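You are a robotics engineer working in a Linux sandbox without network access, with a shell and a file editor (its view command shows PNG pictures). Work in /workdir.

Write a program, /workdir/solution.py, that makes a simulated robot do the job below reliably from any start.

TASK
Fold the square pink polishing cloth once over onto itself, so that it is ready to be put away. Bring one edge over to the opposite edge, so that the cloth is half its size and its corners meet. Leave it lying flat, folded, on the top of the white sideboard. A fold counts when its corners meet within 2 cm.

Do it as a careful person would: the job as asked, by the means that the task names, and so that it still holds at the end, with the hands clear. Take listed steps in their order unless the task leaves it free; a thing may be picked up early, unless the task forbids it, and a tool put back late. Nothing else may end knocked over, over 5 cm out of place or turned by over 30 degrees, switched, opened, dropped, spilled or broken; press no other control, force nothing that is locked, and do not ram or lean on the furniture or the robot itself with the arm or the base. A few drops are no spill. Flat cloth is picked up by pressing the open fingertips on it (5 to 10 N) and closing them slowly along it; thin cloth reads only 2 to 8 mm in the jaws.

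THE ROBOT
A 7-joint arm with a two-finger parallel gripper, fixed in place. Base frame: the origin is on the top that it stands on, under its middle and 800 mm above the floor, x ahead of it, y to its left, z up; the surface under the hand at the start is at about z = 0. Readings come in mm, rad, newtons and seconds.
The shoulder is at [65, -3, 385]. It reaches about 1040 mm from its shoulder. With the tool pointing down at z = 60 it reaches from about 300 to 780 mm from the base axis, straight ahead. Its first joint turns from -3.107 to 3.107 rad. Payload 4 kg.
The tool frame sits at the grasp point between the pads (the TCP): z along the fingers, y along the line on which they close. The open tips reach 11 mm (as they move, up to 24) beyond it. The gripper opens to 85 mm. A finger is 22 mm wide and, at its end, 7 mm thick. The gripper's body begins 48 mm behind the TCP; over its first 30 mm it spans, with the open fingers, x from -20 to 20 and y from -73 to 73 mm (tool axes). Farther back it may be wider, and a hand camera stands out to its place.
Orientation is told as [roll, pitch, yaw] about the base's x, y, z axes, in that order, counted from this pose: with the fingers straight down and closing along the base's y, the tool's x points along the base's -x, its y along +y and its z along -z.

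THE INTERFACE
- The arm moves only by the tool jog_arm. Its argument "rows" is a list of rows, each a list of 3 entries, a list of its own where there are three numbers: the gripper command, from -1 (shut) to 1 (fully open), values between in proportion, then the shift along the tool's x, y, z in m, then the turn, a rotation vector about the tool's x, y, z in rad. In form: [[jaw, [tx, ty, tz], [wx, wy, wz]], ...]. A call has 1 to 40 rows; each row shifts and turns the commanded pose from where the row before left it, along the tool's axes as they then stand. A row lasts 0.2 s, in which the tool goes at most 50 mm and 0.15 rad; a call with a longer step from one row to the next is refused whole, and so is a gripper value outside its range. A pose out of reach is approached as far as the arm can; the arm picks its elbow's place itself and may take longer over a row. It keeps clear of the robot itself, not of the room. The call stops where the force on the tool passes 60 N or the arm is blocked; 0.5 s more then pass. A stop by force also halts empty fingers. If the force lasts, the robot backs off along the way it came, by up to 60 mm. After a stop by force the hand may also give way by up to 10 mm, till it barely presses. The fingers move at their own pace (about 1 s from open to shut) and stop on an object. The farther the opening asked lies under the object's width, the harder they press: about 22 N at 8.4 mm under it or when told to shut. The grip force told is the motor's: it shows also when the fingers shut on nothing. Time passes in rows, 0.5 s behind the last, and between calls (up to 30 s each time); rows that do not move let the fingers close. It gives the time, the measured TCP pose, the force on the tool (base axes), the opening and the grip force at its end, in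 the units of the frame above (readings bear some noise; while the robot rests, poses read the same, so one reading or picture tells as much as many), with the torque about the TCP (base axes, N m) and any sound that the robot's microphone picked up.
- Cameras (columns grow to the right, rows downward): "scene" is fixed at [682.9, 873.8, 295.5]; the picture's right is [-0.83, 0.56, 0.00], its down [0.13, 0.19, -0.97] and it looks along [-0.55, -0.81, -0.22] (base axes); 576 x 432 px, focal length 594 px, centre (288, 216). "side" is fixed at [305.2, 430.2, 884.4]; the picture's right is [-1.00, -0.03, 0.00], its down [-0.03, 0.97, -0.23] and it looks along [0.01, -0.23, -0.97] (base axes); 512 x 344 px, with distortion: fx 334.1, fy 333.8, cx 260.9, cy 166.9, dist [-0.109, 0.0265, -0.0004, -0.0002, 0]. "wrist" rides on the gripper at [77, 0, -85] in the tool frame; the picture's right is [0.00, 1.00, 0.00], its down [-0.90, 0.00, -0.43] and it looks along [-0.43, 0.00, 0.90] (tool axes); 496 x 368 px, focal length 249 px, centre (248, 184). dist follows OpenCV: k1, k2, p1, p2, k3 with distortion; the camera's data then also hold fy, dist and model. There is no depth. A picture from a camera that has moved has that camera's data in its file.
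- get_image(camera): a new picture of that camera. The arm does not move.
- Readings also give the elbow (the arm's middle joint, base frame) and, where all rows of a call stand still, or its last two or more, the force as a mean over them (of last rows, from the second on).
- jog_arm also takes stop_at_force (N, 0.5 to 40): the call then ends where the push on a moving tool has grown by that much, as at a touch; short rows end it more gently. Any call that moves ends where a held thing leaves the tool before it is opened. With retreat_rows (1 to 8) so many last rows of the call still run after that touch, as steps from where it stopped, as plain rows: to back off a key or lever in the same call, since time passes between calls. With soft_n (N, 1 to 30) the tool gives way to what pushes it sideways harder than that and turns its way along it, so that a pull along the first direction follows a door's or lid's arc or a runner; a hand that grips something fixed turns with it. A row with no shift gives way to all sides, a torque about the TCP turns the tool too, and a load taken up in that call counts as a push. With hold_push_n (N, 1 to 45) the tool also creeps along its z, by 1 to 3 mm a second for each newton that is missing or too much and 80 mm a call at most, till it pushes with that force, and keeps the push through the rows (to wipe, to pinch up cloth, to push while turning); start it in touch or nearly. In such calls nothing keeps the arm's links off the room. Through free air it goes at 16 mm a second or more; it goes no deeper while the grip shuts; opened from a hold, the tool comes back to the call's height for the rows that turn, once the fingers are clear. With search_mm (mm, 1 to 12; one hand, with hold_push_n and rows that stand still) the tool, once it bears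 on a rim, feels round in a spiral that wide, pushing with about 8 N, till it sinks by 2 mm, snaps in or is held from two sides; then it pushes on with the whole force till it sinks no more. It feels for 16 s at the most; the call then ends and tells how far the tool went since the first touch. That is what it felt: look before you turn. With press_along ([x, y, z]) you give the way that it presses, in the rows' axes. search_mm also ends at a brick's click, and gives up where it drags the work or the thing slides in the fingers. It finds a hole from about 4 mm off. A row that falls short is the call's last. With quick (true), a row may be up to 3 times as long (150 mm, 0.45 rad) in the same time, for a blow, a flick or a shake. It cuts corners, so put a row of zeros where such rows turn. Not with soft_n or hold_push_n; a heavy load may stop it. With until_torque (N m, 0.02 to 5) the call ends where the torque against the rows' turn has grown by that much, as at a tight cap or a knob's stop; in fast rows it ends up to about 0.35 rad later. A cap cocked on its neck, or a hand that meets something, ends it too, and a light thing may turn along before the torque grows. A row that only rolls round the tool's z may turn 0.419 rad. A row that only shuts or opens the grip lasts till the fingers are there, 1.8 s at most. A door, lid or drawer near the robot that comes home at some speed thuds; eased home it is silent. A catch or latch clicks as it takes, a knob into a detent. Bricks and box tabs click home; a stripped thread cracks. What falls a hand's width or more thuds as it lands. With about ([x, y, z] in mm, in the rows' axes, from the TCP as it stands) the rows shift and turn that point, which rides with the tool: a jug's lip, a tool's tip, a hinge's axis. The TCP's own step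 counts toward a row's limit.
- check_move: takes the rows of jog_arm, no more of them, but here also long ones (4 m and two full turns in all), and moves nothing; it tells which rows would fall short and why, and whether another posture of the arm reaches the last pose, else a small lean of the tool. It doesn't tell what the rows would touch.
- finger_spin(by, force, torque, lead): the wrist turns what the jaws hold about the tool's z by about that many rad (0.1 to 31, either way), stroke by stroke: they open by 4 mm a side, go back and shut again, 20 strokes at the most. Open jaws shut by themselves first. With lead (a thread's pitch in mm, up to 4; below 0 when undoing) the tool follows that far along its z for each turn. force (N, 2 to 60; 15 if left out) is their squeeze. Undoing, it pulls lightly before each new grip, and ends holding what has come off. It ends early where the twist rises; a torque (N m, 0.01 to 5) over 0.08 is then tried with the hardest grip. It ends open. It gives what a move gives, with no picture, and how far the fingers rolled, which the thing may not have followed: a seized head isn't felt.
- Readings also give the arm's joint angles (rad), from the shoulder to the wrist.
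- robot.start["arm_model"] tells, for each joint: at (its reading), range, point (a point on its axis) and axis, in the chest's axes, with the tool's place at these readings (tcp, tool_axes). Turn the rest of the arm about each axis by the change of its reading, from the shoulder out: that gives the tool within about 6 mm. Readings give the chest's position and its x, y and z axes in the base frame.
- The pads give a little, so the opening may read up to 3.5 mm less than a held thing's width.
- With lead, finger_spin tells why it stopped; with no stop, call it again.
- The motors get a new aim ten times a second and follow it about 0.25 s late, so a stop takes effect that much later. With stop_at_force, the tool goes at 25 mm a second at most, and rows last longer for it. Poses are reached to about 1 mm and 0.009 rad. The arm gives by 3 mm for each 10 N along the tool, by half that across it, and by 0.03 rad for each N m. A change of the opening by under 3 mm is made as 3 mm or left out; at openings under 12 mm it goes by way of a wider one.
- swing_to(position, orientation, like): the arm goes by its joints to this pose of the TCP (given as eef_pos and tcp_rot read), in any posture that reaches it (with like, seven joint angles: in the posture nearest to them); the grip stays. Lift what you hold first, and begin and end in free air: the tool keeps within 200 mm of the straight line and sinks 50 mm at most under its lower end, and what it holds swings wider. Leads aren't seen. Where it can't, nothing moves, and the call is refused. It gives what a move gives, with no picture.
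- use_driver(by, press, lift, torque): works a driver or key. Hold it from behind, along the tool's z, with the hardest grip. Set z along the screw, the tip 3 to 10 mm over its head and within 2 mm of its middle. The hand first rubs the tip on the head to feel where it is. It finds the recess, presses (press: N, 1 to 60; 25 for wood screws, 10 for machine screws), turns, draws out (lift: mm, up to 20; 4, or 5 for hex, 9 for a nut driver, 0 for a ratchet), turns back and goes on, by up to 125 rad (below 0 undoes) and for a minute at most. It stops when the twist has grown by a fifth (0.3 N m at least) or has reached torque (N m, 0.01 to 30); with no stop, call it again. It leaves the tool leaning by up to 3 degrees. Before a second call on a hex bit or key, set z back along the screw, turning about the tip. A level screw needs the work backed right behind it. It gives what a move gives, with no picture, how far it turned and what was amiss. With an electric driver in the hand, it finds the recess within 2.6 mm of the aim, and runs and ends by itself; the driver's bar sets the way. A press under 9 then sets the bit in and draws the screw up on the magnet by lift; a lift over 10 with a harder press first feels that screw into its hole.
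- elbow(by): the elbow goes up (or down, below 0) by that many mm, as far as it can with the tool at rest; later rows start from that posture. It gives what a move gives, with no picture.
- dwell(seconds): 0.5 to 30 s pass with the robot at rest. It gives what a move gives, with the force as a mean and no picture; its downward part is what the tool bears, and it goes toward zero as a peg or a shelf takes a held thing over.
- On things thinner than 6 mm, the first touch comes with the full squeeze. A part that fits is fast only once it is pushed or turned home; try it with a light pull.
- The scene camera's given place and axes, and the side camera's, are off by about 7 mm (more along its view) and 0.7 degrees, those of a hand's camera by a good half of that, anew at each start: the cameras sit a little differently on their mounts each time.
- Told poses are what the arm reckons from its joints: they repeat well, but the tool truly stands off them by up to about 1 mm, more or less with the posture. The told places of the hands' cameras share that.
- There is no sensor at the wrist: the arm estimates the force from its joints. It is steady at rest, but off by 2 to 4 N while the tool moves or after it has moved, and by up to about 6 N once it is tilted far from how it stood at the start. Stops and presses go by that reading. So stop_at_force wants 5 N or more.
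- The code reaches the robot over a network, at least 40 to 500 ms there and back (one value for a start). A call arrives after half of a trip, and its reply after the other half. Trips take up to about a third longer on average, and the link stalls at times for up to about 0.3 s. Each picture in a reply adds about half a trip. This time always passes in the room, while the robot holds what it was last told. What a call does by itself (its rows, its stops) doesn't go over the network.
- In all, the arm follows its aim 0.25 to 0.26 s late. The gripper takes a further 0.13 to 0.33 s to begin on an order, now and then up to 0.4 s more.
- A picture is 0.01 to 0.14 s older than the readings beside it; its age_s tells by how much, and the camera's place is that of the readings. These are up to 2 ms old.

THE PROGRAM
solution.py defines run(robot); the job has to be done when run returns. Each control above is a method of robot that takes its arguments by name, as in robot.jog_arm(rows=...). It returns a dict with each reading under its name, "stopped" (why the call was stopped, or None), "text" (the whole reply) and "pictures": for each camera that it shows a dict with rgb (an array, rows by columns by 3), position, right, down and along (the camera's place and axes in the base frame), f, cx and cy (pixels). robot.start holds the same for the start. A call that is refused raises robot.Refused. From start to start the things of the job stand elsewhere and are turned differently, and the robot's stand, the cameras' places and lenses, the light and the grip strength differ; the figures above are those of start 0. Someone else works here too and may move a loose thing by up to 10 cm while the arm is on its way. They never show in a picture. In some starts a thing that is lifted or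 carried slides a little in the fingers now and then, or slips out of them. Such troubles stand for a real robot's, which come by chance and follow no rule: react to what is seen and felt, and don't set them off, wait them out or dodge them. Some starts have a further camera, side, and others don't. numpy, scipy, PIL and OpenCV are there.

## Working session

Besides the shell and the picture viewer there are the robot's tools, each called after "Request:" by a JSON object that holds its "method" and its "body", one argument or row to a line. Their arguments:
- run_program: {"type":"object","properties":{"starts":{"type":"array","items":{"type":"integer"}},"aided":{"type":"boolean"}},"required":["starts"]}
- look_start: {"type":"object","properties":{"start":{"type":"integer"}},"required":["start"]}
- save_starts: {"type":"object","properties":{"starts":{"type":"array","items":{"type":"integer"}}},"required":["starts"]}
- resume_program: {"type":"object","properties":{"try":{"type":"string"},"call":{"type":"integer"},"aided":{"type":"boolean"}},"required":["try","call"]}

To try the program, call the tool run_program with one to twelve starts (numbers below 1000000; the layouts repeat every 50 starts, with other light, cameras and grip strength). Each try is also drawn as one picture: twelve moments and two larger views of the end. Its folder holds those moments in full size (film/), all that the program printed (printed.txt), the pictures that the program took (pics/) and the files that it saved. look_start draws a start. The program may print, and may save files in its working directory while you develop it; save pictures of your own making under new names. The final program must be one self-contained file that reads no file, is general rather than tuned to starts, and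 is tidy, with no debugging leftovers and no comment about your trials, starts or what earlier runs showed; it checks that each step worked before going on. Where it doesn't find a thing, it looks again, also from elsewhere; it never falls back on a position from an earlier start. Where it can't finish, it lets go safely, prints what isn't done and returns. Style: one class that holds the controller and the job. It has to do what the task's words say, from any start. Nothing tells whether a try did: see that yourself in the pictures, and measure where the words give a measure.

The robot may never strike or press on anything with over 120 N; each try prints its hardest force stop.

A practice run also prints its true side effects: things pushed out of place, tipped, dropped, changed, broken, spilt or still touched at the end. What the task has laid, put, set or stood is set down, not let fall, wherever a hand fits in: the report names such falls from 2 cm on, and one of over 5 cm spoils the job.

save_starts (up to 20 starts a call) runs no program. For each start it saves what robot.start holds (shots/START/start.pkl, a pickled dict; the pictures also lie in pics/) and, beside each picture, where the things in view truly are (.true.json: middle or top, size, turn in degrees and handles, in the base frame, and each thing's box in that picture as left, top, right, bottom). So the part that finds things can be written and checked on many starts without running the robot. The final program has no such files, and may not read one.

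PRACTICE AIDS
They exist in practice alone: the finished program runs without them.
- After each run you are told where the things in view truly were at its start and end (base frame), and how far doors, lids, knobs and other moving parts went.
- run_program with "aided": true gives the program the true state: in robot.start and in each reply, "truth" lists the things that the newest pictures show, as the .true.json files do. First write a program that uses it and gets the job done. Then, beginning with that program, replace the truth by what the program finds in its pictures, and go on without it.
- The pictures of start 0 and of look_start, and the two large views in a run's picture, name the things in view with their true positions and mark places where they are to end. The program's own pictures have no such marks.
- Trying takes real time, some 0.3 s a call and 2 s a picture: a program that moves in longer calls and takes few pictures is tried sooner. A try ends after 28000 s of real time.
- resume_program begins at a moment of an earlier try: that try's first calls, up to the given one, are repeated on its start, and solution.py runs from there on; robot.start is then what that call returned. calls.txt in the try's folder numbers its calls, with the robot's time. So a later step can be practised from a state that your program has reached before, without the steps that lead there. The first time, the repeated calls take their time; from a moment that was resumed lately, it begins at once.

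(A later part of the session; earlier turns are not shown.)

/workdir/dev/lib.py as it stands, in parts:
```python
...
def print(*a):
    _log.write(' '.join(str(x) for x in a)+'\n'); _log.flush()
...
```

Request:
{"method": "run_program", "body": {
  "starts": [32,33,34,35,36,37,38,39,40,41,42],
  "aided": false
}}

```text
start 32: the program ran to its end; ended at 88 s after 42 calls; force stops 0; side effects: none; picture: runs/110_start32/film.png
truly, at the start (base frame, mm): polishing cloth middle [403.0, 273.0, 1.0], its own corners [[396.0, 448.0, 1.0], [233.0, 274.0, 1.0], [408.0, 107.0, 1.0], [571.0, 282.0, 1.0]], 100% lying open; sideboard top top [370.0, 266.0, 0.0], turned -135.0 degrees; second right findings cabinet drawer middle [664.0, 403.0, 175.0], slid to 0.0 (shut 0.0, open 125.0); top right findings cabinet drawer middle [664.0, 403.0, 248.0], slid to 0.0 (shut 0.0, open 125.0); third right findings cabinet drawer middle [664.0, 403.0, 102.0], slid to 0.0 (shut 0.0, open 125.0); bottom right findings cabinet drawer middle [664.0, 403.0, 29.0], slid to 0.0 (shut 0.0, open 125.0); second third findings cabinet drawer middle [733.0, 472.0, 175.0], slid to 0.0 (shut 0.0, open 125.0); top third findings cabinet drawer middle [733.0, 472.0, 248.0], slid to 0.0 (shut 0.0, open 125.0); third third findings cabinet drawer middle [733.0, 472.0, 102.0], slid to 0.0 (shut 0.0, open 125.0); bottom third findings cabinet drawer middle [733.0, 472.0, 29.0], slid to 0.0 (shut 0.0, open 125.0); top sideboard drawer middle [324.0, 313.0, -170.0], slid to 0.0 (shut 0.0, open 308.0); third second findings cabinet drawer middle [801.0, 540.0, 102.0], slid to 0.0 (shut 0.0, open 125.0)
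truly, at the end (base frame, mm): polishing cloth middle [439.0, 308.0, 2.0], its own corners [[391.0, 436.0, 1.0], [390.0, 435.0, 3.0], [564.0, 272.0, 4.0], [560.0, 263.0, 1.0]], 52% lying open; sideboard top top [370.0, 266.0, 0.0], turned -135.0 degrees; top right findings cabinet drawer middle [664.0, 403.0, 248.0], slid to 0.0 (shut 0.0, open 125.0); second right findings cabinet drawer middle [664.0, 403.0, 175.0], slid to 0.0 (shut 0.0, open 125.0); third right findings cabinet drawer middle [664.0, 403.0, 102.0], slid to 0.0 (shut 0.0, open 125.0); top third findings cabinet drawer middle [733.0, 472.0, 248.0], slid to 0.0 (shut 0.0, open 125.0); second third findings cabinet drawer middle [733.0, 472.0, 175.0], slid to 0.0 (shut 0.0, open 125.0); bottom right findings cabinet drawer middle [664.0, 403.0, 29.0], slid to 0.0 (shut 0.0, open 125.0); third third findings cabinet drawer middle [733.0, 472.0, 102.0], slid to 0.0 (shut 0.0, open 125.0); bottom third findings cabinet drawer middle [733.0, 472.0, 29.0], slid to 0.0 (shut 0.0, open 125.0)
truly, parts that move: second right findings cabinet drawer slides from 0 (shut) to 125 (open) mm: 0 at the start, 0 to 0 on the way, 0 at the end; top right findings cabinet drawer slides from 0 (shut) to 125 (open) mm: 0 at the start, 0 to 0 on the way, 0 at the end; third right findings cabinet drawer slides from 0 (shut) to 125 (open) mm: 0 at the start, 0 to 0 on the way, 0 at the end; bottom right findings cabinet drawer slides from 0 (shut) to 125 (open) mm: 0 at the start, 0 to 0 on the way, 0 at the end; second third findings cabinet drawer slides from 0 (shut) to 125 (open) mm: 0 at the start, 0 to 0 on the way, 0 at the end; top third findings cabinet drawer slides from 0 (shut) to 125 (open) mm: 0 at the start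, 0 to 0 on the way, 0 at the end; third third findings cabinet drawer slides from 0 (shut) to 125 (open) mm: 0 at the start, 0 to 0 on the way, 0 at the end; bottom third findings cabinet drawer slides from 0 (shut) to 125 (open) mm: 0 at the start, 0 to 0 on the way, 0 at the end
The cloth is folded and lies flat.

start 33: the program ran to its end; ended at 90 s after 42 calls; force stops 0; side effects: none; picture: runs/110_start33/film.png
truly, at the start (base frame, mm): polishing cloth middle [403.0, 273.0, 1.0], its own corners [[396.0, 448.0, 1.0], [233.0, 274.0, 1.0], [408.0, 107.0, 1.0], [571.0, 282.0, 1.0]], 100% lying open; sideboard top top [370.0, 266.0, 0.0], turned -135.0 degrees; top right findings cabinet drawer middle [664.0, 403.0, 248.0], slid to 0.0 (shut 0.0, open 125.0); second right findings cabinet drawer middle [664.0, 403.0, 175.0], slid to 0.0 (shut 0.0, open 125.0); third right findings cabinet drawer middle [664.0, 403.0, 102.0], slid to 0.0 (shut 0.0, open 125.0); bottom right findings cabinet drawer middle [664.0, 403.0, 29.0], slid to 0.0 (shut 0.0, open 125.0); top third findings cabinet drawer middle [733.0, 472.0, 248.0], slid to 0.0 (shut 0.0, open 125.0); second third findings cabinet drawer middle [733.0, 472.0, 175.0], slid to 0.0 (shut 0.0, open 125.0); third third findings cabinet drawer middle [733.0, 472.0, 102.0], slid to 0.0 (shut 0.0, open 125.0)
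truly, at the end (base frame, mm): polishing cloth middle [437.0, 307.0, 2.0], its own corners [[390.0, 436.0, 1.0], [388.0, 434.0, 3.0], [561.0, 271.0, 4.0], [558.0, 263.0, 1.0]], 52% lying open; sideboard top top [370.0, 266.0, 0.0], turned -135.0 degrees; top right findings cabinet drawer middle [664.0, 403.0, 248.0], slid to 0.0 (shut 0.0, open 125.0); second right findings cabinet drawer middle [664.0, 403.0, 175.0], slid to 0.0 (shut 0.0, open 125.0); third right findings cabinet drawer middle [664.0, 403.0, 102.0], slid to 0.0 (shut 0.0, open 125.0); top third findings cabinet drawer middle [733.0, 472.0, 248.0], slid to 0.0 (shut 0.0, open 125.0); second third findings cabinet drawer middle [733.0, 472.0, 175.0], slid to 0.0 (shut 0.0, open 125.0); bottom right findings cabinet drawer middle [664.0, 403.0, 29.0], slid to 0.0 (shut 0.0, open 125.0); third third findings cabinet drawer middle [733.0, 472.0, 102.0], slid to 0.0 (shut 0.0, open 125.0); bottom third findings cabinet drawer middle [733.0, 472.0, 29.0], slid to 0.0 (shut 0.0, open 125.0); second second findings cabinet drawer middle [801.0, 540.0, 175.0], slid to 0.0 (shut 0.0, open 125.0)
truly, parts that move: top right findings cabinet drawer slides from 0 (shut) to 125 (open) mm: 0 at the start, 0 to 0 on the way, 0 at the end; second right findings cabinet drawer slides from 0 (shut) to 125 (open) mm: 0 at the start, 0 to 0 on the way, 0 at the end; third right findings cabinet drawer slides from 0 (shut) to 125 (open) mm: 0 at the start, 0 to 0 on the way, 0 at the end; bottom right findings cabinet drawer slides from 0 (shut) to 125 (open) mm: 0 at the start, 0 to 0 on the way, 0 at the end; top third findings cabinet drawer slides from 0 (shut) to 125 (open) mm: 0 at the start, 0 to 0 on the way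, 0 at the end; second third findings cabinet drawer slides from 0 (shut) to 125 (open) mm: 0 at the start, 0 to 0 on the way, 0 at the end; third third findings cabinet drawer slides from 0 (shut) to 125 (open) mm: 0 at the start, 0 to 0 on the way, 0 at the end; top sideboard drawer slides from 0 (shut) to 308 (open) mm: 0 at the start, 0 to 0 on the way, 0 at the end
The cloth is folded and lies flat.

start 34: the program ran to its end; ended at 94 s after 42 calls; force stops 0; side effects: none; picture: runs/110_start34/film.png
truly, at the start (base frame, mm): polishing cloth middle [403.0, 344.0, 1.0], its own corners [[396.0, 519.0, 1.0], [233.0, 345.0, 1.0], [408.0, 178.0, 1.0], [571.0, 352.0, 1.0]], 100% lying open; sideboard top top [370.0, 337.0, 0.0], turned -135.0 degrees
truly, at the end (base frame, mm): polishing cloth middle [438.0, 379.0, 2.0], its own corners [[388.0, 506.0, 1.0], [390.0, 505.0, 3.0], [563.0, 341.0, 4.0], [559.0, 336.0, 1.0]], 51% lying open; sideboard top top [370.0, 337.0, 0.0], turned -135.0 degrees; top right findings cabinet drawer middle [664.0, 474.0, 248.0], slid to 0.0 (shut 0.0, open 125.0); second right findings cabinet drawer middle [664.0, 474.0, 175.0], slid to 0.0 (shut 0.0, open 125.0); third right findings cabinet drawer middle [664.0, 474.0, 102.0], slid to 0.0 (shut 0.0, open 125.0); top third findings cabinet drawer middle [733.0, 542.0, 248.0], slid to 0.0 (shut 0.0, open 125.0); second third findings cabinet drawer middle [733.0, 542.0, 175.0], slid to 0.0 (shut 0.0, open 125.0); bottom right findings cabinet drawer middle [664.0, 474.0, 29.0], slid to 0.0 (shut 0.0, open 125.0); third third findings cabinet drawer middle [733.0, 542.0, 102.0], slid to 0.0 (shut 0.0, open 125.0); bottom third findings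 cabinet drawer middle [733.0, 542.0, 29.0], slid to 0.0 (shut 0.0, open 125.0); top second findings cabinet drawer middle [801.0, 611.0, 248.0], slid to 0.0 (shut 0.0, open 125.0); second second findings cabinet drawer middle [801.0, 611.0, 175.0], slid to 0.0 (shut 0.0, open 125.0)
truly, parts that move: top right findings cabinet drawer slides from 0 (shut) to 125 (open) mm: 0 at the start, 0 to 0 on the way, 0 at the end; second right findings cabinet drawer slides from 0 (shut) to 125 (open) mm: 0 at the start, 0 to 0 on the way, 0 at the end; third right findings cabinet drawer slides from 0 (shut) to 125 (open) mm: 0 at the start, 0 to 0 on the way, 0 at the end; top third findings cabinet drawer slides from 0 (shut) to 125 (open) mm: 0 at the start, 0 to 0 on the way, 0 at the end; bottom right findings cabinet drawer slides from 0 (shut) to 125 (open) mm: 0 at the start, 0 to 0 on the way, 0 at the end; second third findings cabinet drawer slides from 0 (shut) to 125 (open) mm: 0 at the start, 0 to 0 on the way, 0 at the end; third third findings cabinet drawer slides from 0 (shut) to 125 (open) mm: 0 at the start, 0 to 0 on the way, 0 at the end; top sideboard drawer slides from 0 (shut) to 308 (open) mm: 0 at the start, 0 to 0 on the way, 0 at the end
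The cloth is folded and lies flat.

start 35: the program ran to its end; ended at 96 s after 42 calls; force stops 0; side effects: none; picture: runs/110_start35/film.png
truly, at the start (base frame, mm): polishing cloth middle [439.0, 309.0, 1.0], its own corners [[432.0, 484.0, 1.0], [268.0, 309.0, 1.0], [443.0, 142.0, 1.0], [606.0, 317.0, 1.0]], 100% lying open; sideboard top top [406.0, 301.0, 0.0], turned -135.0 degrees; top sideboard drawer middle [359.0, 348.0, -170.0], slid to 0.0 (shut 0.0, open 308.0)
truly, at the end (base frame, mm): polishing cloth middle [474.0, 346.0, 2.0], its own corners [[427.0, 476.0, 1.0], [429.0, 473.0, 3.0], [597.0, 304.0, 4.0], [596.0, 303.0, 1.0]], 52% lying open; sideboard top top [406.0, 301.0, 0.0], turned -135.0 degrees; top right findings cabinet drawer middle [700.0, 438.0, 248.0], slid to 0.0 (shut 0.0, open 125.0); second right findings cabinet drawer middle [700.0, 438.0, 175.0], slid to 0.0 (shut 0.0, open 125.0); third right findings cabinet drawer middle [700.0, 438.0, 102.0], slid to 0.0 (shut 0.0, open 125.0); top third findings cabinet drawer middle [768.0, 507.0, 248.0], slid to 0.0 (shut 0.0, open 125.0); second third findings cabinet drawer middle [768.0, 507.0, 175.0], slid to 0.0 (shut 0.0, open 125.0); bottom right findings cabinet drawer middle [700.0, 438.0, 29.0], slid to 0.0 (shut 0.0, open 125.0); third third findings cabinet drawer middle [768.0, 507.0, 102.0], slid to 0.0 (shut 0.0, open 125.0); bottom third findings cabinet drawer middle [768.0, 507.0, 29.0], slid to 0.0 (shut 0.0, open 125.0); top second findings cabinet drawer middle [837.0, 575.0, 248.0], slid to 0.0 (shut 0.0, open 125.0); second second findings cabinet drawer middle [837.0, 575.0, 175.0], slid to 0.0 (shut 0.0, open 125.0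)
truly, parts that move: top sideboard drawer slides from 0 (shut) to 308 (open) mm: 0 at the start, 0 to 0 on the way, 0 at the end; top right findings cabinet drawer slides from 0 (shut) to 125 (open) mm: 0 at the start, 0 to 0 on the way, 0 at the end; second right findings cabinet drawer slides from 0 (shut) to 125 (open) mm: 0 at the start, 0 to 0 on the way, 0 at the end; third right findings cabinet drawer slides from 0 (shut) to 125 (open) mm: 0 at the start, 0 to 0 on the way, 0 at the end; top third findings cabinet drawer slides from 0 (shut) to 125 (open) mm: 0 at the start, 0 to 0 on the way, 0 at the end; bottom right findings cabinet drawer slides from 0 (shut) to 125 (open) mm: 0 at the start, 0 to 0 on the way, 0 at the end; second third findings cabinet drawer slides from 0 (shut) to 125 (open) mm: 0 at the start, 0 to 0 on the way, 0 at the end; third third findings cabinet drawer slides from 0 (shut) to 125 (open) mm: 0 at the start, 0 to 0 on the way, 0 at the end
The cloth is folded and lies flat.

start 36: the program ran to its end; ended at 95 s after 42 calls; force stops 0; side effects: none; picture: runs/110_start36/film.png
truly, at the start (base frame, mm): polishing cloth middle [403.0, 344.0, 1.0], its own corners [[396.0, 519.0, 1.0], [233.0, 345.0, 1.0], [408.0, 178.0, 1.0], [571.0, 352.0, 1.0]], 100% lying open; sideboard top top [371.0, 337.0, 0.0], turned -135.0 degrees; top right findings cabinet drawer middle [664.0, 473.0, 248.0], slid to 0.0 (shut 0.0, open 125.0); second right findings cabinet drawer middle [664.0, 473.0, 175.0], slid to 0.0 (shut 0.0, open 125.0); third right findings cabinet drawer middle [664.0, 473.0, 102.0], slid to 0.0 (shut 0.0, open 125.0); top third findings cabinet drawer middle [733.0, 542.0, 248.0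], slid to 0.0 (shut 0.0, open 125.0); bottom right findings cabinet drawer middle [664.0, 473.0, 29.0], slid to 0.0 (shut 0.0, open 125.0); second third findings cabinet drawer middle [733.0, 542.0, 175.0], slid to 0.0 (shut 0.0, open 125.0); third third findings cabinet drawer middle [733.0, 542.0, 102.0], slid to 0.0 (shut 0.0, open 125.0); bottom third findings cabinet drawer middle [733.0, 542.0, 29.0], slid to 0.0 (shut 0.0, open 125.0)
truly, at the end (base frame, mm): polishing cloth middle [439.0, 379.0, 2.0], its own corners [[394.0, 508.0, 1.0], [395.0, 507.0, 3.0], [563.0, 339.0, 4.0], [560.0, 332.0, 1.0]], 52% lying open; sideboard top top [371.0, 337.0, 0.0], turned -135.0 degrees; top right findings cabinet drawer middle [664.0, 473.0, 248.0], slid to 0.0 (shut 0.0, open 125.0); second right findings cabinet drawer middle [664.0, 473.0, 175.0], slid to 0.0 (shut 0.0, open 125.0); third right findings cabinet drawer middle [664.0, 473.0, 102.0], slid to 0.0 (shut 0.0, open 125.0); top third findings cabinet drawer middle [733.0, 542.0, 248.0], slid to 0.0 (shut 0.0, open 125.0); second third findings cabinet drawer middle [733.0, 542.0, 175.0], slid to 0.0 (shut 0.0, open 125.0); bottom right findings cabinet drawer middle [664.0, 473.0, 29.0], slid to 0.0 (shut 0.0, open 125.0); third third findings cabinet drawer middle [733.0, 542.0, 102.0], slid to 0.0 (shut 0.0, open 125.0); bottom third findings cabinet drawer middle [733.0, 542.0, 29.0], slid to 0.0 (shut 0.0, open 125.0)
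truly, parts that move: top right findings cabinet drawer slides from 0 (shut) to 125 (open) mm: 0 at the start, 0 to 0 on the way, 0 at the end; second right findings cabinet drawer slides from 0 (shut) to 125 (open) mm: 0 at the start, 0 to 0 on the way, 0 at the end; third right findings cabinet drawer slides from 0 (shut) to 125 (open) mm: 0 at the start, 0 to 0 on the way, 0 at the end; top third findings cabinet drawer slides from 0 (shut) to 125 (open) mm: 0 at the start, 0 to 0 on the way, 0 at the end; bottom right findings cabinet drawer slides from 0 (shut) to 125 (open) mm: 0 at the start, 0 to 0 on the way, 0 at the end; second third findings cabinet drawer slides from 0 (shut) to 125 (open) mm: 0 at the start, 0 to 0 on the way, 0 at the end; third third findings cabinet drawer slides from 0 (shut) to 125 (open) mm: 0 at the start, 0 to 0 on the way, 0 at the end; bottom third findings cabinet drawer slides from 0 (shut) to 125 (open) mm: 0 at the start, 0 to 0 on the way, 0 at the end
The cloth is folded and lies flat.

start 37: the program ran to its end; ended at 92 s after 42 calls; force stops 0; side effects: none; picture: runs/110_start37/film.png
truly, at the start (base frame, mm): polishing cloth middle [474.0, 344.0, 1.0], its own corners [[467.0, 519.0, 1.0], [304.0, 345.0, 1.0], [479.0, 178.0, 1.0], [642.0, 352.0, 1.0]], 100% lying open; sideboard top top [441.0, 337.0, 0.0], turned -135.0 degrees
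truly, at the end (base frame, mm): polishing cloth middle [509.0, 379.0, 2.0], its own corners [[463.0, 509.0, 1.0], [463.0, 506.0, 3.0], [632.0, 338.0, 4.0], [631.0, 335.0, 1.0]], 51% lying open; sideboard top top [441.0, 337.0, 0.0], turned -135.0 degrees; top right findings cabinet drawer middle [735.0, 474.0, 248.0], slid to 0.0 (shut 0.0, open 125.0); second right findings cabinet drawer middle [735.0, 474.0, 175.0], slid to 0.0 (shut 0.0, open 125.0); third right findings cabinet drawer middle [735.0, 474.0, 102.0], slid to 0.0 (shut 0.0, open 125.0); top third findings cabinet drawer middle [803.0, 542.0, 248.0], slid to 0.0 (shut 0.0, open 125.0); second third findings cabinet drawer middle [803.0, 542.0, 175.0], slid to 0.0 (shut 0.0, open 125.0); bottom right findings cabinet drawer middle [735.0, 474.0, 29.0], slid to 0.0 (shut 0.0, open 125.0); third third findings cabinet drawer middle [803.0, 542.0, 102.0], slid to 0.0 (shut 0.0, open 125.0); bottom third findings cabinet drawer middle [803.0, 542.0, 29.0], slid to 0.0 (shut 0.0, open 125.0); second second findings cabinet drawer middle [872.0, 611.0, 175.0], slid to 0.0 (shut 0.0, open 125.0)
truly, parts that move: top right findings cabinet drawer slides from 0 (shut) to 125 (open) mm: 0 at the start, 0 to 0 on the way, 0 at the end; second right findings cabinet drawer slides from 0 (shut) to 125 (open) mm: 0 at the start, 0 to 0 on the way, 0 at the end; third right findings cabinet drawer slides from 0 (shut) to 125 (open) mm: 0 at the start, 0 to 0 on the way, 0 at the end; top third findings cabinet drawer slides from 0 (shut) to 125 (open) mm: 0 at the start, 0 to 0 on the way, 0 at the end; bottom right findings cabinet drawer slides from 0 (shut) to 125 (open) mm: 0 at the start, 0 to 0 on the way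, 0 at the end; second third findings cabinet drawer slides from 0 (shut) to 125 (open) mm: 0 at the start, 0 to 0 on the way, 0 at the end; third third findings cabinet drawer slides from 0 (shut) to 125 (open) mm: 0 at the start, 0 to 0 on the way, 0 at the end; top sideboard drawer slides from 0 (shut) to 308 (open) mm: 0 at the start, 0 to 0 on the way, 0 at the end
The cloth is folded and lies flat.

start 38: the program ran to its end; ended at 86 s after 42 calls; force stops 0; side effects: none; picture: runs/110_start38/film.png
truly, at the start (base frame, mm): polishing cloth middle [403.0, 273.0, 1.0], its own corners [[396.0, 448.0, 1.0], [233.0, 274.0, 1.0], [408.0, 107.0, 1.0], [571.0, 282.0, 1.0]], 100% lying open; sideboard top top [371.0, 266.0, 0.0], turned -135.0 degrees
truly, at the end (base frame, mm): polishing cloth middle [438.0, 308.0, 2.0], its own corners [[393.0, 437.0, 1.0], [390.0, 435.0, 3.0], [561.0, 270.0, 4.0], [559.0, 262.0, 1.0]], 52% lying open; sideboard top top [371.0, 266.0, 0.0], turned -135.0 degrees; top right findings cabinet drawer middle [664.0, 403.0, 248.0], slid to 0.0 (shut 0.0, open 125.0); second right findings cabinet drawer middle [664.0, 403.0, 175.0], slid to 0.0 (shut 0.0, open 125.0); third right findings cabinet drawer middle [664.0, 403.0, 102.0], slid to 0.0 (shut 0.0, open 125.0); bottom right findings cabinet drawer middle [664.0, 403.0, 29.0], slid to 0.0 (shut 0.0, open 125.0); third third findings cabinet drawer middle [733.0, 471.0, 102.0], slid to 0.0 (shut 0.0, open 125.0); bottom third findings cabinet drawer middle [733.0, 471.0, 29.0], slid to 0.0 (shut 0.0, open 125.0)
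truly, parts that move: bottom right findings cabinet drawer slides from 0 (shut) to 125 (open) mm: 0 at the start, 0 to 0 on the way, 0 at the end; third right findings cabinet drawer slides from 0 (shut) to 125 (open) mm: 0 at the start, 0 to 0 on the way, 0 at the end; top sideboard drawer slides from 0 (shut) to 308 (open) mm: 0 at the start, 0 to 0 on the way, 0 at the end; middle sideboard drawer slides from 0 (shut) to 308 (open) mm: 0 at the start, 0 to 0 on the way, 0 at the end; second right findings cabinet drawer slides from 0 (shut) to 125 (open) mm: 0 at the start, 0 to 0 on the way, 0 at the end; bottom third findings cabinet drawer slides from 0 (shut) to 125 (open) mm: 0 at the start, 0 to 0 on the way, 0 at the end; top right findings cabinet drawer slides from 0 (shut) to 125 (open) mm: 0 at the start, 0 to 0 on the way, 0 at the end; third third findings cabinet drawer slides from 0 (shut) to 125 (open) mm: 0 at the start, 0 to 0 on the way, 0 at the end
The cloth is folded and lies flat.

start 39: the program ran to its end; ended at 85 s after 42 calls; force stops 0; side effects: none; picture: runs/110_start39/film.png
truly, at the start (base frame, mm): polishing cloth middle [474.0, 344.0, 1.0], its own corners [[467.0, 519.0, 1.0], [304.0, 345.0, 1.0], [479.0, 178.0, 1.0], [642.0, 352.0, 1.0]], 100% lying open; sideboard top top [441.0, 337.0, 0.0], turned -135.0 degrees; top sideboard drawer middle [394.0, 383.0, -170.0], slid to 0.0 (shut 0.0, open 308.0)
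truly, at the end (base frame, mm): polishing cloth middle [510.0, 378.0, 2.0], its own corners [[462.0, 507.0, 1.0], [464.0, 505.0, 3.0], [634.0, 339.0, 4.0], [631.0, 334.0, 1.0]], 51% lying open; sideboard top top [441.0, 337.0, 0.0], turned -135.0 degrees; top right findings cabinet drawer middle [735.0, 473.0, 248.0], slid to 0.0 (shut 0.0, open 125.0); second right findings cabinet drawer middle [735.0, 473.0, 175.0], slid to 0.0 (shut 0.0, open 125.0); third right findings cabinet drawer middle [735.0, 473.0, 102.0], slid to 0.0 (shut 0.0, open 125.0); second third findings cabinet drawer middle [804.0, 542.0, 175.0], slid to 0.0 (shut 0.0, open 125.0); bottom right findings cabinet drawer middle [735.0, 473.0, 29.0], slid to 0.0 (shut 0.0, open 125.0); third third findings cabinet drawer middle [804.0, 542.0, 102.0], slid to 0.0 (shut 0.0, open 125.0); bottom third findings cabinet drawer middle [804.0, 542.0, 29.0], slid to 0.0 (shut 0.0, open 125.0)
truly, parts that move: top sideboard drawer slides from 0 (shut) to 308 (open) mm: 0 at the start, 0 to 0 on the way, 0 at the end; top right findings cabinet drawer slides from 0 (shut) to 125 (open) mm: 0 at the start, 0 to 0 on the way, 0 at the end; second right findings cabinet drawer slides from 0 (shut) to 125 (open) mm: 0 at the start, 0 to 0 on the way, 0 at the end; third right findings cabinet drawer slides from 0 (shut) to 125 (open) mm: 0 at the start, 0 to 0 on the way, 0 at the end; bottom right findings cabinet drawer slides from 0 (shut) to 125 (open) mm: 0 at the start, 0 to 0 on the way, 0 at the end; second third findings cabinet drawer slides from 0 (shut) to 125 (open) mm: 0 at the start, 0 to 0 on the way, 0 at the end; bottom third findings cabinet drawer slides from 0 (shut) to 125 (open) mm: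 0 at the start, 0 to 0 on the way, 0 at the end; third third findings cabinet drawer slides from 0 (shut) to 125 (open) mm: 0 at the start, 0 to 0 on the way, 0 at the end
The cloth is folded and lies flat.

start 40: the program ran to its end; ended at 93 s after 42 calls; force stops 0; side effects: none; picture: runs/110_start40/film.png
truly, at the start (base frame, mm): polishing cloth middle [439.0, 309.0, 1.0], its own corners [[431.0, 484.0, 1.0], [268.0, 309.0, 1.0], [443.0, 143.0, 1.0], [606.0, 317.0, 1.0]], 100% lying open; sideboard top top [406.0, 301.0, 0.0], turned -135.0 degrees
truly, at the end (base frame, mm): polishing cloth middle [472.0, 342.0, 2.0], its own corners [[424.0, 471.0, 1.0], [426.0, 469.0, 3.0], [596.0, 302.0, 4.0], [594.0, 299.0, 1.0]], 51% lying open; sideboard top top [406.0, 301.0, 0.0], turned -135.0 degrees; second right findings cabinet drawer middle [700.0, 438.0, 175.0], slid to 0.0 (shut 0.0, open 125.0); third right findings cabinet drawer middle [700.0, 438.0, 102.0], slid to 0.0 (shut 0.0, open 125.0); bottom right findings cabinet drawer middle [700.0, 438.0, 29.0], slid to 0.0 (shut 0.0, open 125.0); third third findings cabinet drawer middle [768.0, 507.0, 102.0], slid to 0.0 (shut 0.0, open 125.0); bottom third findings cabinet drawer middle [768.0, 507.0, 29.0], slid to 0.0 (shut 0.0, open 125.0)
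truly, parts that move: third right findings cabinet drawer slides from 0 (shut) to 125 (open) mm: 0 at the start, 0 to 0 on the way, 0 at the end; bottom right findings cabinet drawer slides from 0 (shut) to 125 (open) mm: 0 at the start, 0 to 0 on the way, 0 at the end; top sideboard drawer slides from 0 (shut) to 308 (open) mm: 0 at the start, 0 to 0 on the way, 0 at the end; middle sideboard drawer slides from 0 (shut) to 308 (open) mm: 0 at the start, 0 to 0 on the way, 0 at the end; second right findings cabinet drawer slides from 0 (shut) to 125 (open) mm: 0 at the start, 0 to 0 on the way, 0 at the end; bottom third findings cabinet drawer slides from 0 (shut) to 125 (open) mm: 0 at the start, 0 to 0 on the way, 0 at the end; third third findings cabinet drawer slides from 0 (shut) to 125 (open) mm: 0 at the start, 0 to 0 on the way, 0 at the end
The cloth is folded and lies flat.

start 41: the program ran to its end; ended at 95 s after 42 calls; force stops 0; side effects: none; picture: runs/110_start41/film.png
truly, at the start (base frame, mm): polishing cloth middle [439.0, 309.0, 1.0], its own corners [[432.0, 484.0, 1.0], [268.0, 309.0, 1.0], [443.0, 142.0, 1.0], [606.0, 317.0, 1.0]], 100% lying open; sideboard top top [406.0, 301.0, 0.0], turned -135.0 degrees; second right findings cabinet drawer middle [700.0, 438.0, 175.0], slid to 0.0 (shut 0.0, open 125.0); top right findings cabinet drawer middle [700.0, 438.0, 248.0], slid to 0.0 (shut 0.0, open 125.0); third right findings cabinet drawer middle [700.0, 438.0, 102.0], slid to 0.0 (shut 0.0, open 125.0); bottom right findings cabinet drawer middle [700.0, 438.0, 29.0], slid to 0.0 (shut 0.0, open 125.0); top sideboard drawer middle [359.0, 348.0, -170.0], slid to 0.0 (shut 0.0, open 308.0); second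 third findings cabinet drawer middle [768.0, 507.0, 175.0], slid to 0.0 (shut 0.0, open 125.0)
truly, at the end (base frame, mm): polishing cloth middle [473.0, 342.0, 2.0], its own corners [[427.0, 472.0, 1.0], [429.0, 470.0, 3.0], [597.0, 301.0, 4.0], [594.0, 298.0, 1.0]], 51% lying open; sideboard top top [406.0, 301.0, 0.0], turned -135.0 degrees; top right findings cabinet drawer middle [700.0, 438.0, 248.0], slid to 0.0 (shut 0.0, open 125.0); second right findings cabinet drawer middle [700.0, 438.0, 175.0], slid to 0.0 (shut 0.0, open 125.0); third right findings cabinet drawer middle [700.0, 438.0, 102.0], slid to 0.0 (shut 0.0, open 125.0); second third findings cabinet drawer middle [768.0, 507.0, 175.0], slid to 0.0 (shut 0.0, open 125.0); bottom right findings cabinet drawer middle [700.0, 438.0, 29.0], slid to 0.0 (shut 0.0, open 125.0); third third findings cabinet drawer middle [768.0, 507.0, 102.0], slid to 0.0 (shut 0.0, open 125.0); bottom third findings cabinet drawer middle [768.0, 507.0, 29.0], slid to 0.0 (shut 0.0, open 125.0)
truly, parts that move: second right findings cabinet drawer slides from 0 (shut) to 125 (open) mm: 0 at the start, 0 to 0 on the way, 0 at the end; top right findings cabinet drawer slides from 0 (shut) to 125 (open) mm: 0 at the start, 0 to 0 on the way, 0 at the end; third right findings cabinet drawer slides from 0 (shut) to 125 (open) mm: 0 at the start, 0 to 0 on the way, 0 at the end; bottom right findings cabinet drawer slides from 0 (shut) to 125 (open) mm: 0 at the start, 0 to 0 on the way, 0 at the end; top sideboard drawer slides from 0 (shut) to 308 (open) mm: 0 at the start, 0 to 0 on the way, 0 at the end; second third findings cabinet drawer slides from 0 (shut) to 125 (open) mm: 0 at the start, 0 to 0 on the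 way, 0 at the end; third third findings cabinet drawer slides from 0 (shut) to 125 (open) mm: 0 at the start, 0 to 0 on the way, 0 at the end; bottom third findings cabinet drawer slides from 0 (shut) to 125 (open) mm: 0 at the start, 0 to 0 on the way, 0 at the end
The cloth is folded and lies flat.

start 42: the program ran to its end; ended at 83 s after 42 calls; force stops 0; side effects: none; picture: runs/110_start42/film.png
truly, at the start (base frame, mm): polishing cloth middle [439.0, 309.0, 1.0], its own corners [[431.0, 484.0, 1.0], [268.0, 309.0, 1.0], [443.0, 143.0, 1.0], [606.0, 317.0, 1.0]], 100% lying open; sideboard top top [406.0, 301.0, 0.0], turned -135.0 degrees; second right findings cabinet drawer middle [700.0, 438.0, 175.0], slid to 0.0 (shut 0.0, open 125.0); top sideboard drawer middle [359.0, 348.0, -170.0], slid to 0.0 (shut 0.0, open 308.0); top right findings cabinet drawer middle [700.0, 438.0, 248.0], slid to 0.0 (shut 0.0, open 125.0); third right findings cabinet drawer middle [700.0, 438.0, 102.0], slid to 0.0 (shut 0.0, open 125.0); bottom right findings cabinet drawer middle [700.0, 438.0, 29.0], slid to 0.0 (shut 0.0, open 125.0); second third findings cabinet drawer middle [768.0, 507.0, 175.0], slid to 0.0 (shut 0.0, open 125.0); top third findings cabinet drawer middle [768.0, 507.0, 248.0], slid to 0.0 (shut 0.0, open 125.0); third third findings cabinet drawer middle [768.0, 507.0, 102.0], slid to 0.0 (shut 0.0, open 125.0)
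truly, at the end (base frame, mm): polishing cloth middle [474.0, 343.0, 2.0], its own corners [[426.0, 473.0, 1.0], [430.0, 470.0, 3.0], [598.0, 301.0, 4.0], [596.0, 301.0, 1.0]], 52% lying open; sideboard top top [406.0, 301.0, 0.0], turned -135.0 degrees; top right findings cabinet drawer middle [700.0, 438.0, 248.0], slid to 0.0 (shut 0.0, open 125.0); second right findings cabinet drawer middle [700.0, 438.0, 175.0], slid to 0.0 (shut 0.0, open 125.0); third right findings cabinet drawer middle [700.0, 438.0, 102.0], slid to 0.0 (shut 0.0, open 125.0); top third findings cabinet drawer middle [768.0, 507.0, 248.0], slid to 0.0 (shut 0.0, open 125.0); second third findings cabinet drawer middle [768.0, 507.0, 175.0], slid to 0.0 (shut 0.0, open 125.0); bottom right findings cabinet drawer middle [700.0, 438.0, 29.0], slid to 0.0 (shut 0.0, open 125.0); third third findings cabinet drawer middle [768.0, 507.0, 102.0], slid to 0.0 (shut 0.0, open 125.0); bottom third findings cabinet drawer middle [768.0, 507.0, 29.0], slid to 0.0 (shut 0.0, open 125.0)
truly, parts that move: second right findings cabinet drawer slides from 0 (shut) to 125 (open) mm: 0 at the start, 0 to 0 on the way, 0 at the end; top sideboard drawer slides from 0 (shut) to 308 (open) mm: 0 at the start, 0 to 0 on the way, 0 at the end; top right findings cabinet drawer slides from 0 (shut) to 125 (open) mm: 0 at the start, 0 to 0 on the way, 0 at the end; third right findings cabinet drawer slides from 0 (shut) to 125 (open) mm: 0 at the start, 0 to 0 on the way, 0 at the end; bottom right findings cabinet drawer slides from 0 (shut) to 125 (open) mm: 0 at the start, 0 to 0 on the way, 0 at the end; second third findings cabinet drawer slides from 0 (shut) to 125 (open) mm: 0 at the start, 0 to 0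 on the way, 0 at the end; top third findings cabinet drawer slides from 0 (shut) to 125 (open) mm: 0 at the start, 0 to 0 on the way, 0 at the end; third third findings cabinet drawer slides from 0 (shut) to 125 (open) mm: 0 at the start, 0 to 0 on the way, 0 at the end
The cloth is folded and lies flat.
```

View /workdir/runs/110_start32/film.png

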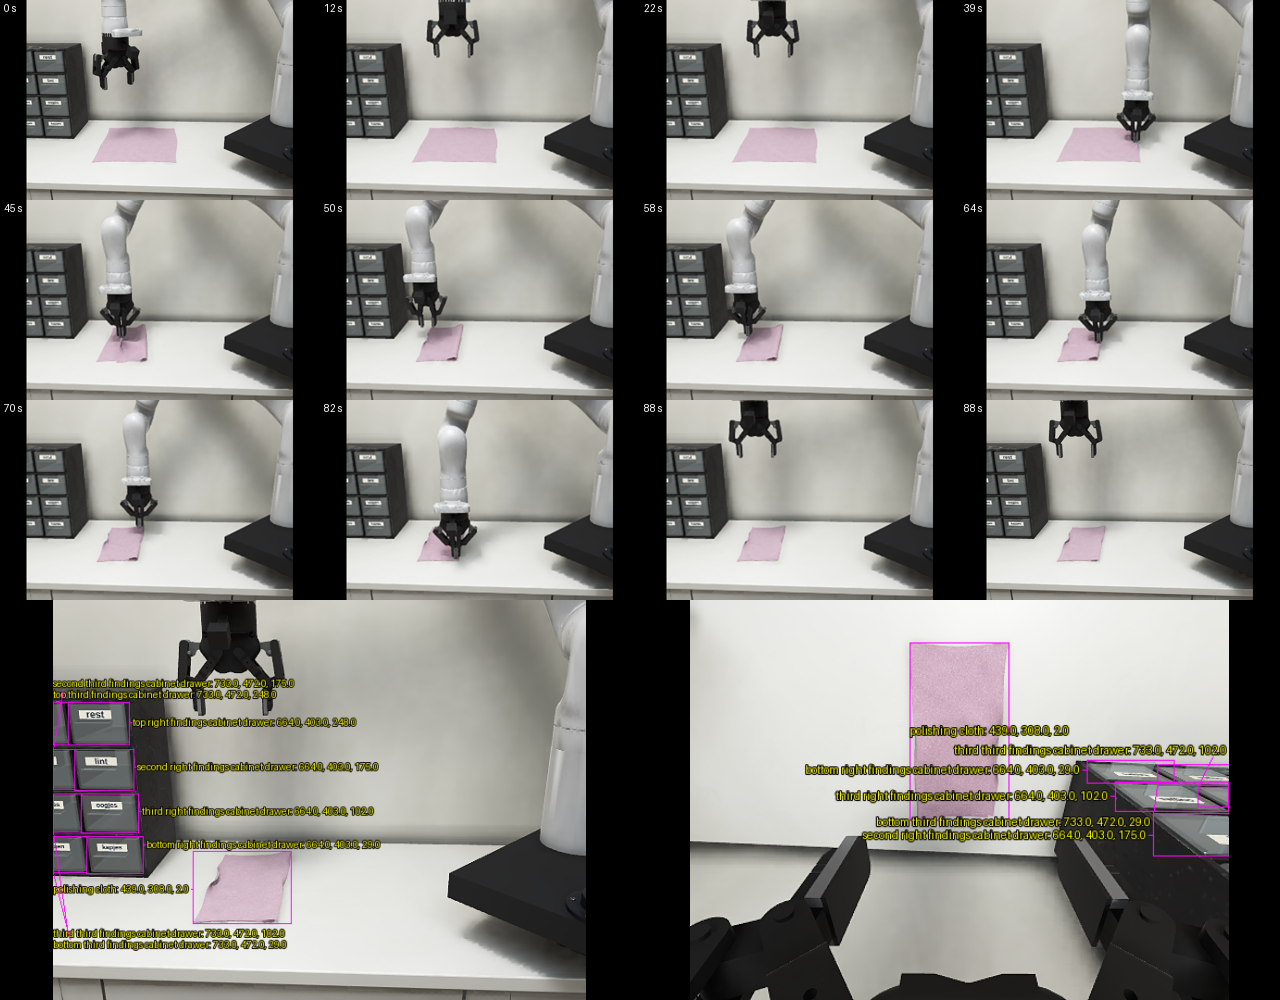

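```bash
cd /workdir && cmp core.py solution.py && echo same; ls runs/110_start32 runs/110_start32/pics; cat dev/mw.py; python3 - <<'E'
import numpy as np
E={32:[[391,436,1],[390,435,3],[564,272,4],[560,263,1]],
33:[[390,436,1],[388,434,3],[561,271,4],[558,263,1]],
34:[[388,506,1],[390,505,3],[563,341,4],[559,336,1]],
35:[[427,476,1],[429,473,3],[597,304,4],[596,303,1]],
36:[[394,508,1],[395,507,3],[563,339,4],[560,332,1]],
37:[[463,509,1],[463,506,3],[632,338,4],[631,335,1]],
38:[[393,437,1],[390,435,3],[561,270,4],[559,262,1]],
39:[[462,507,1],[464,505,3],[634,339,4],[631,334,1]],
40:[[424,471,1],[426,469,3],[596,302,4],[594,299,1]],
41:[[427,472,1],[429,470,3],[597,301,4],[594,298,1]],
42:[[426,473,1],[430,470,3],[598,301,4],[596,301,1]]}
for k,c in E.items():
    c=np.array(c,float); print(k, round(np.linalg.norm(c[0]-c[1]),1), round(np.linalg.norm(c[2]-c[3]),1))
E
```

```text
same
runs/110_start32:
calls.txt
film
film.png
pics
printed.txt
solution.py

runs/110_start32/pics:
000_scene.json
000_scene.png
000_side.json
000_side.png
000_wrist.json
000_wrist.png
002_wrist.json
002_wrist.png
005_wrist.json
005_wrist.png
009_wrist.json
009_wrist.png
014_wrist.json
014_wrist.png
020_wrist.json
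020_wrist.png
027_wrist.json
027_wrist.png
054_wrist.json
054_wrist.png
import sys,glob,cv2,numpy as np,os
ims=[]
for a in sys.argv[1:]:
    r,idx=a.split(':'); r=glob.glob(f'/workdir/runs/{r}')[0]; fs=sorted(glob.glob(r+'/pics/*'+os.environ.get('CAM','wrist')+'.png'))
    for i in (idx.split(',') if idx!='all' else range(len(fs))):
        im=cv2.resize(cv2.imread(fs[int(i)]),(372,276)); cv2.putText(im,r.split('/')[-1]+'/'+fs[int(i)].split('/')[-1][:3],(3,12),0,0.42,(255,0,0),1); ims.append(im)
cols=int(os.environ.get('COLS',3))
while len(ims)%cols and len(ims)>cols: ims.append(ims[0]*0)
cv2.imwrite('/workdir/pics/m.png',np.vstack([np.hstack(ims[i:i+cols]) for i in range(0,len(ims),cols)]))
32 2.4 10.3
33 3.5 9.1
34 3.0 7.1
35 4.1 3.3
36 2.4 8.2
37 3.6 4.4
38 4.1 8.8
39 3.5 6.6
40 3.5 4.7
41 3.5 5.2
42 5.4 3.6
```

```bash
cd /workdir && COLS=4 python3 dev/mw.py $(for s in 32 33 34 35 36 37 38 39 40 41 42; do echo "110_start$s:-1"; done) && cmp runs/110_start42/solution.py solution.py && echo "tested file is the final file"
```

```text
tested file is the final file
```

View /workdir/pics/m.png

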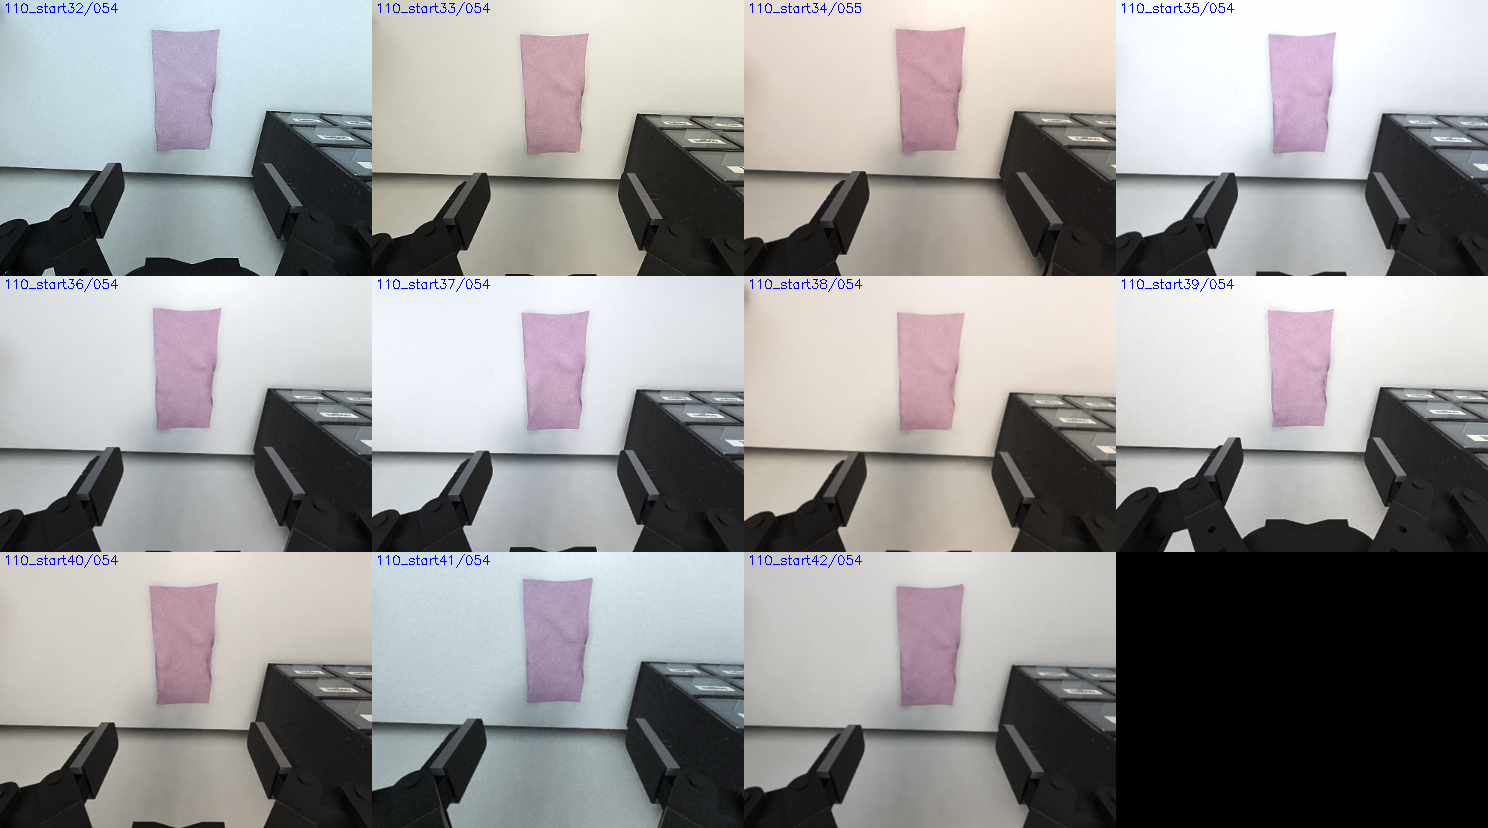

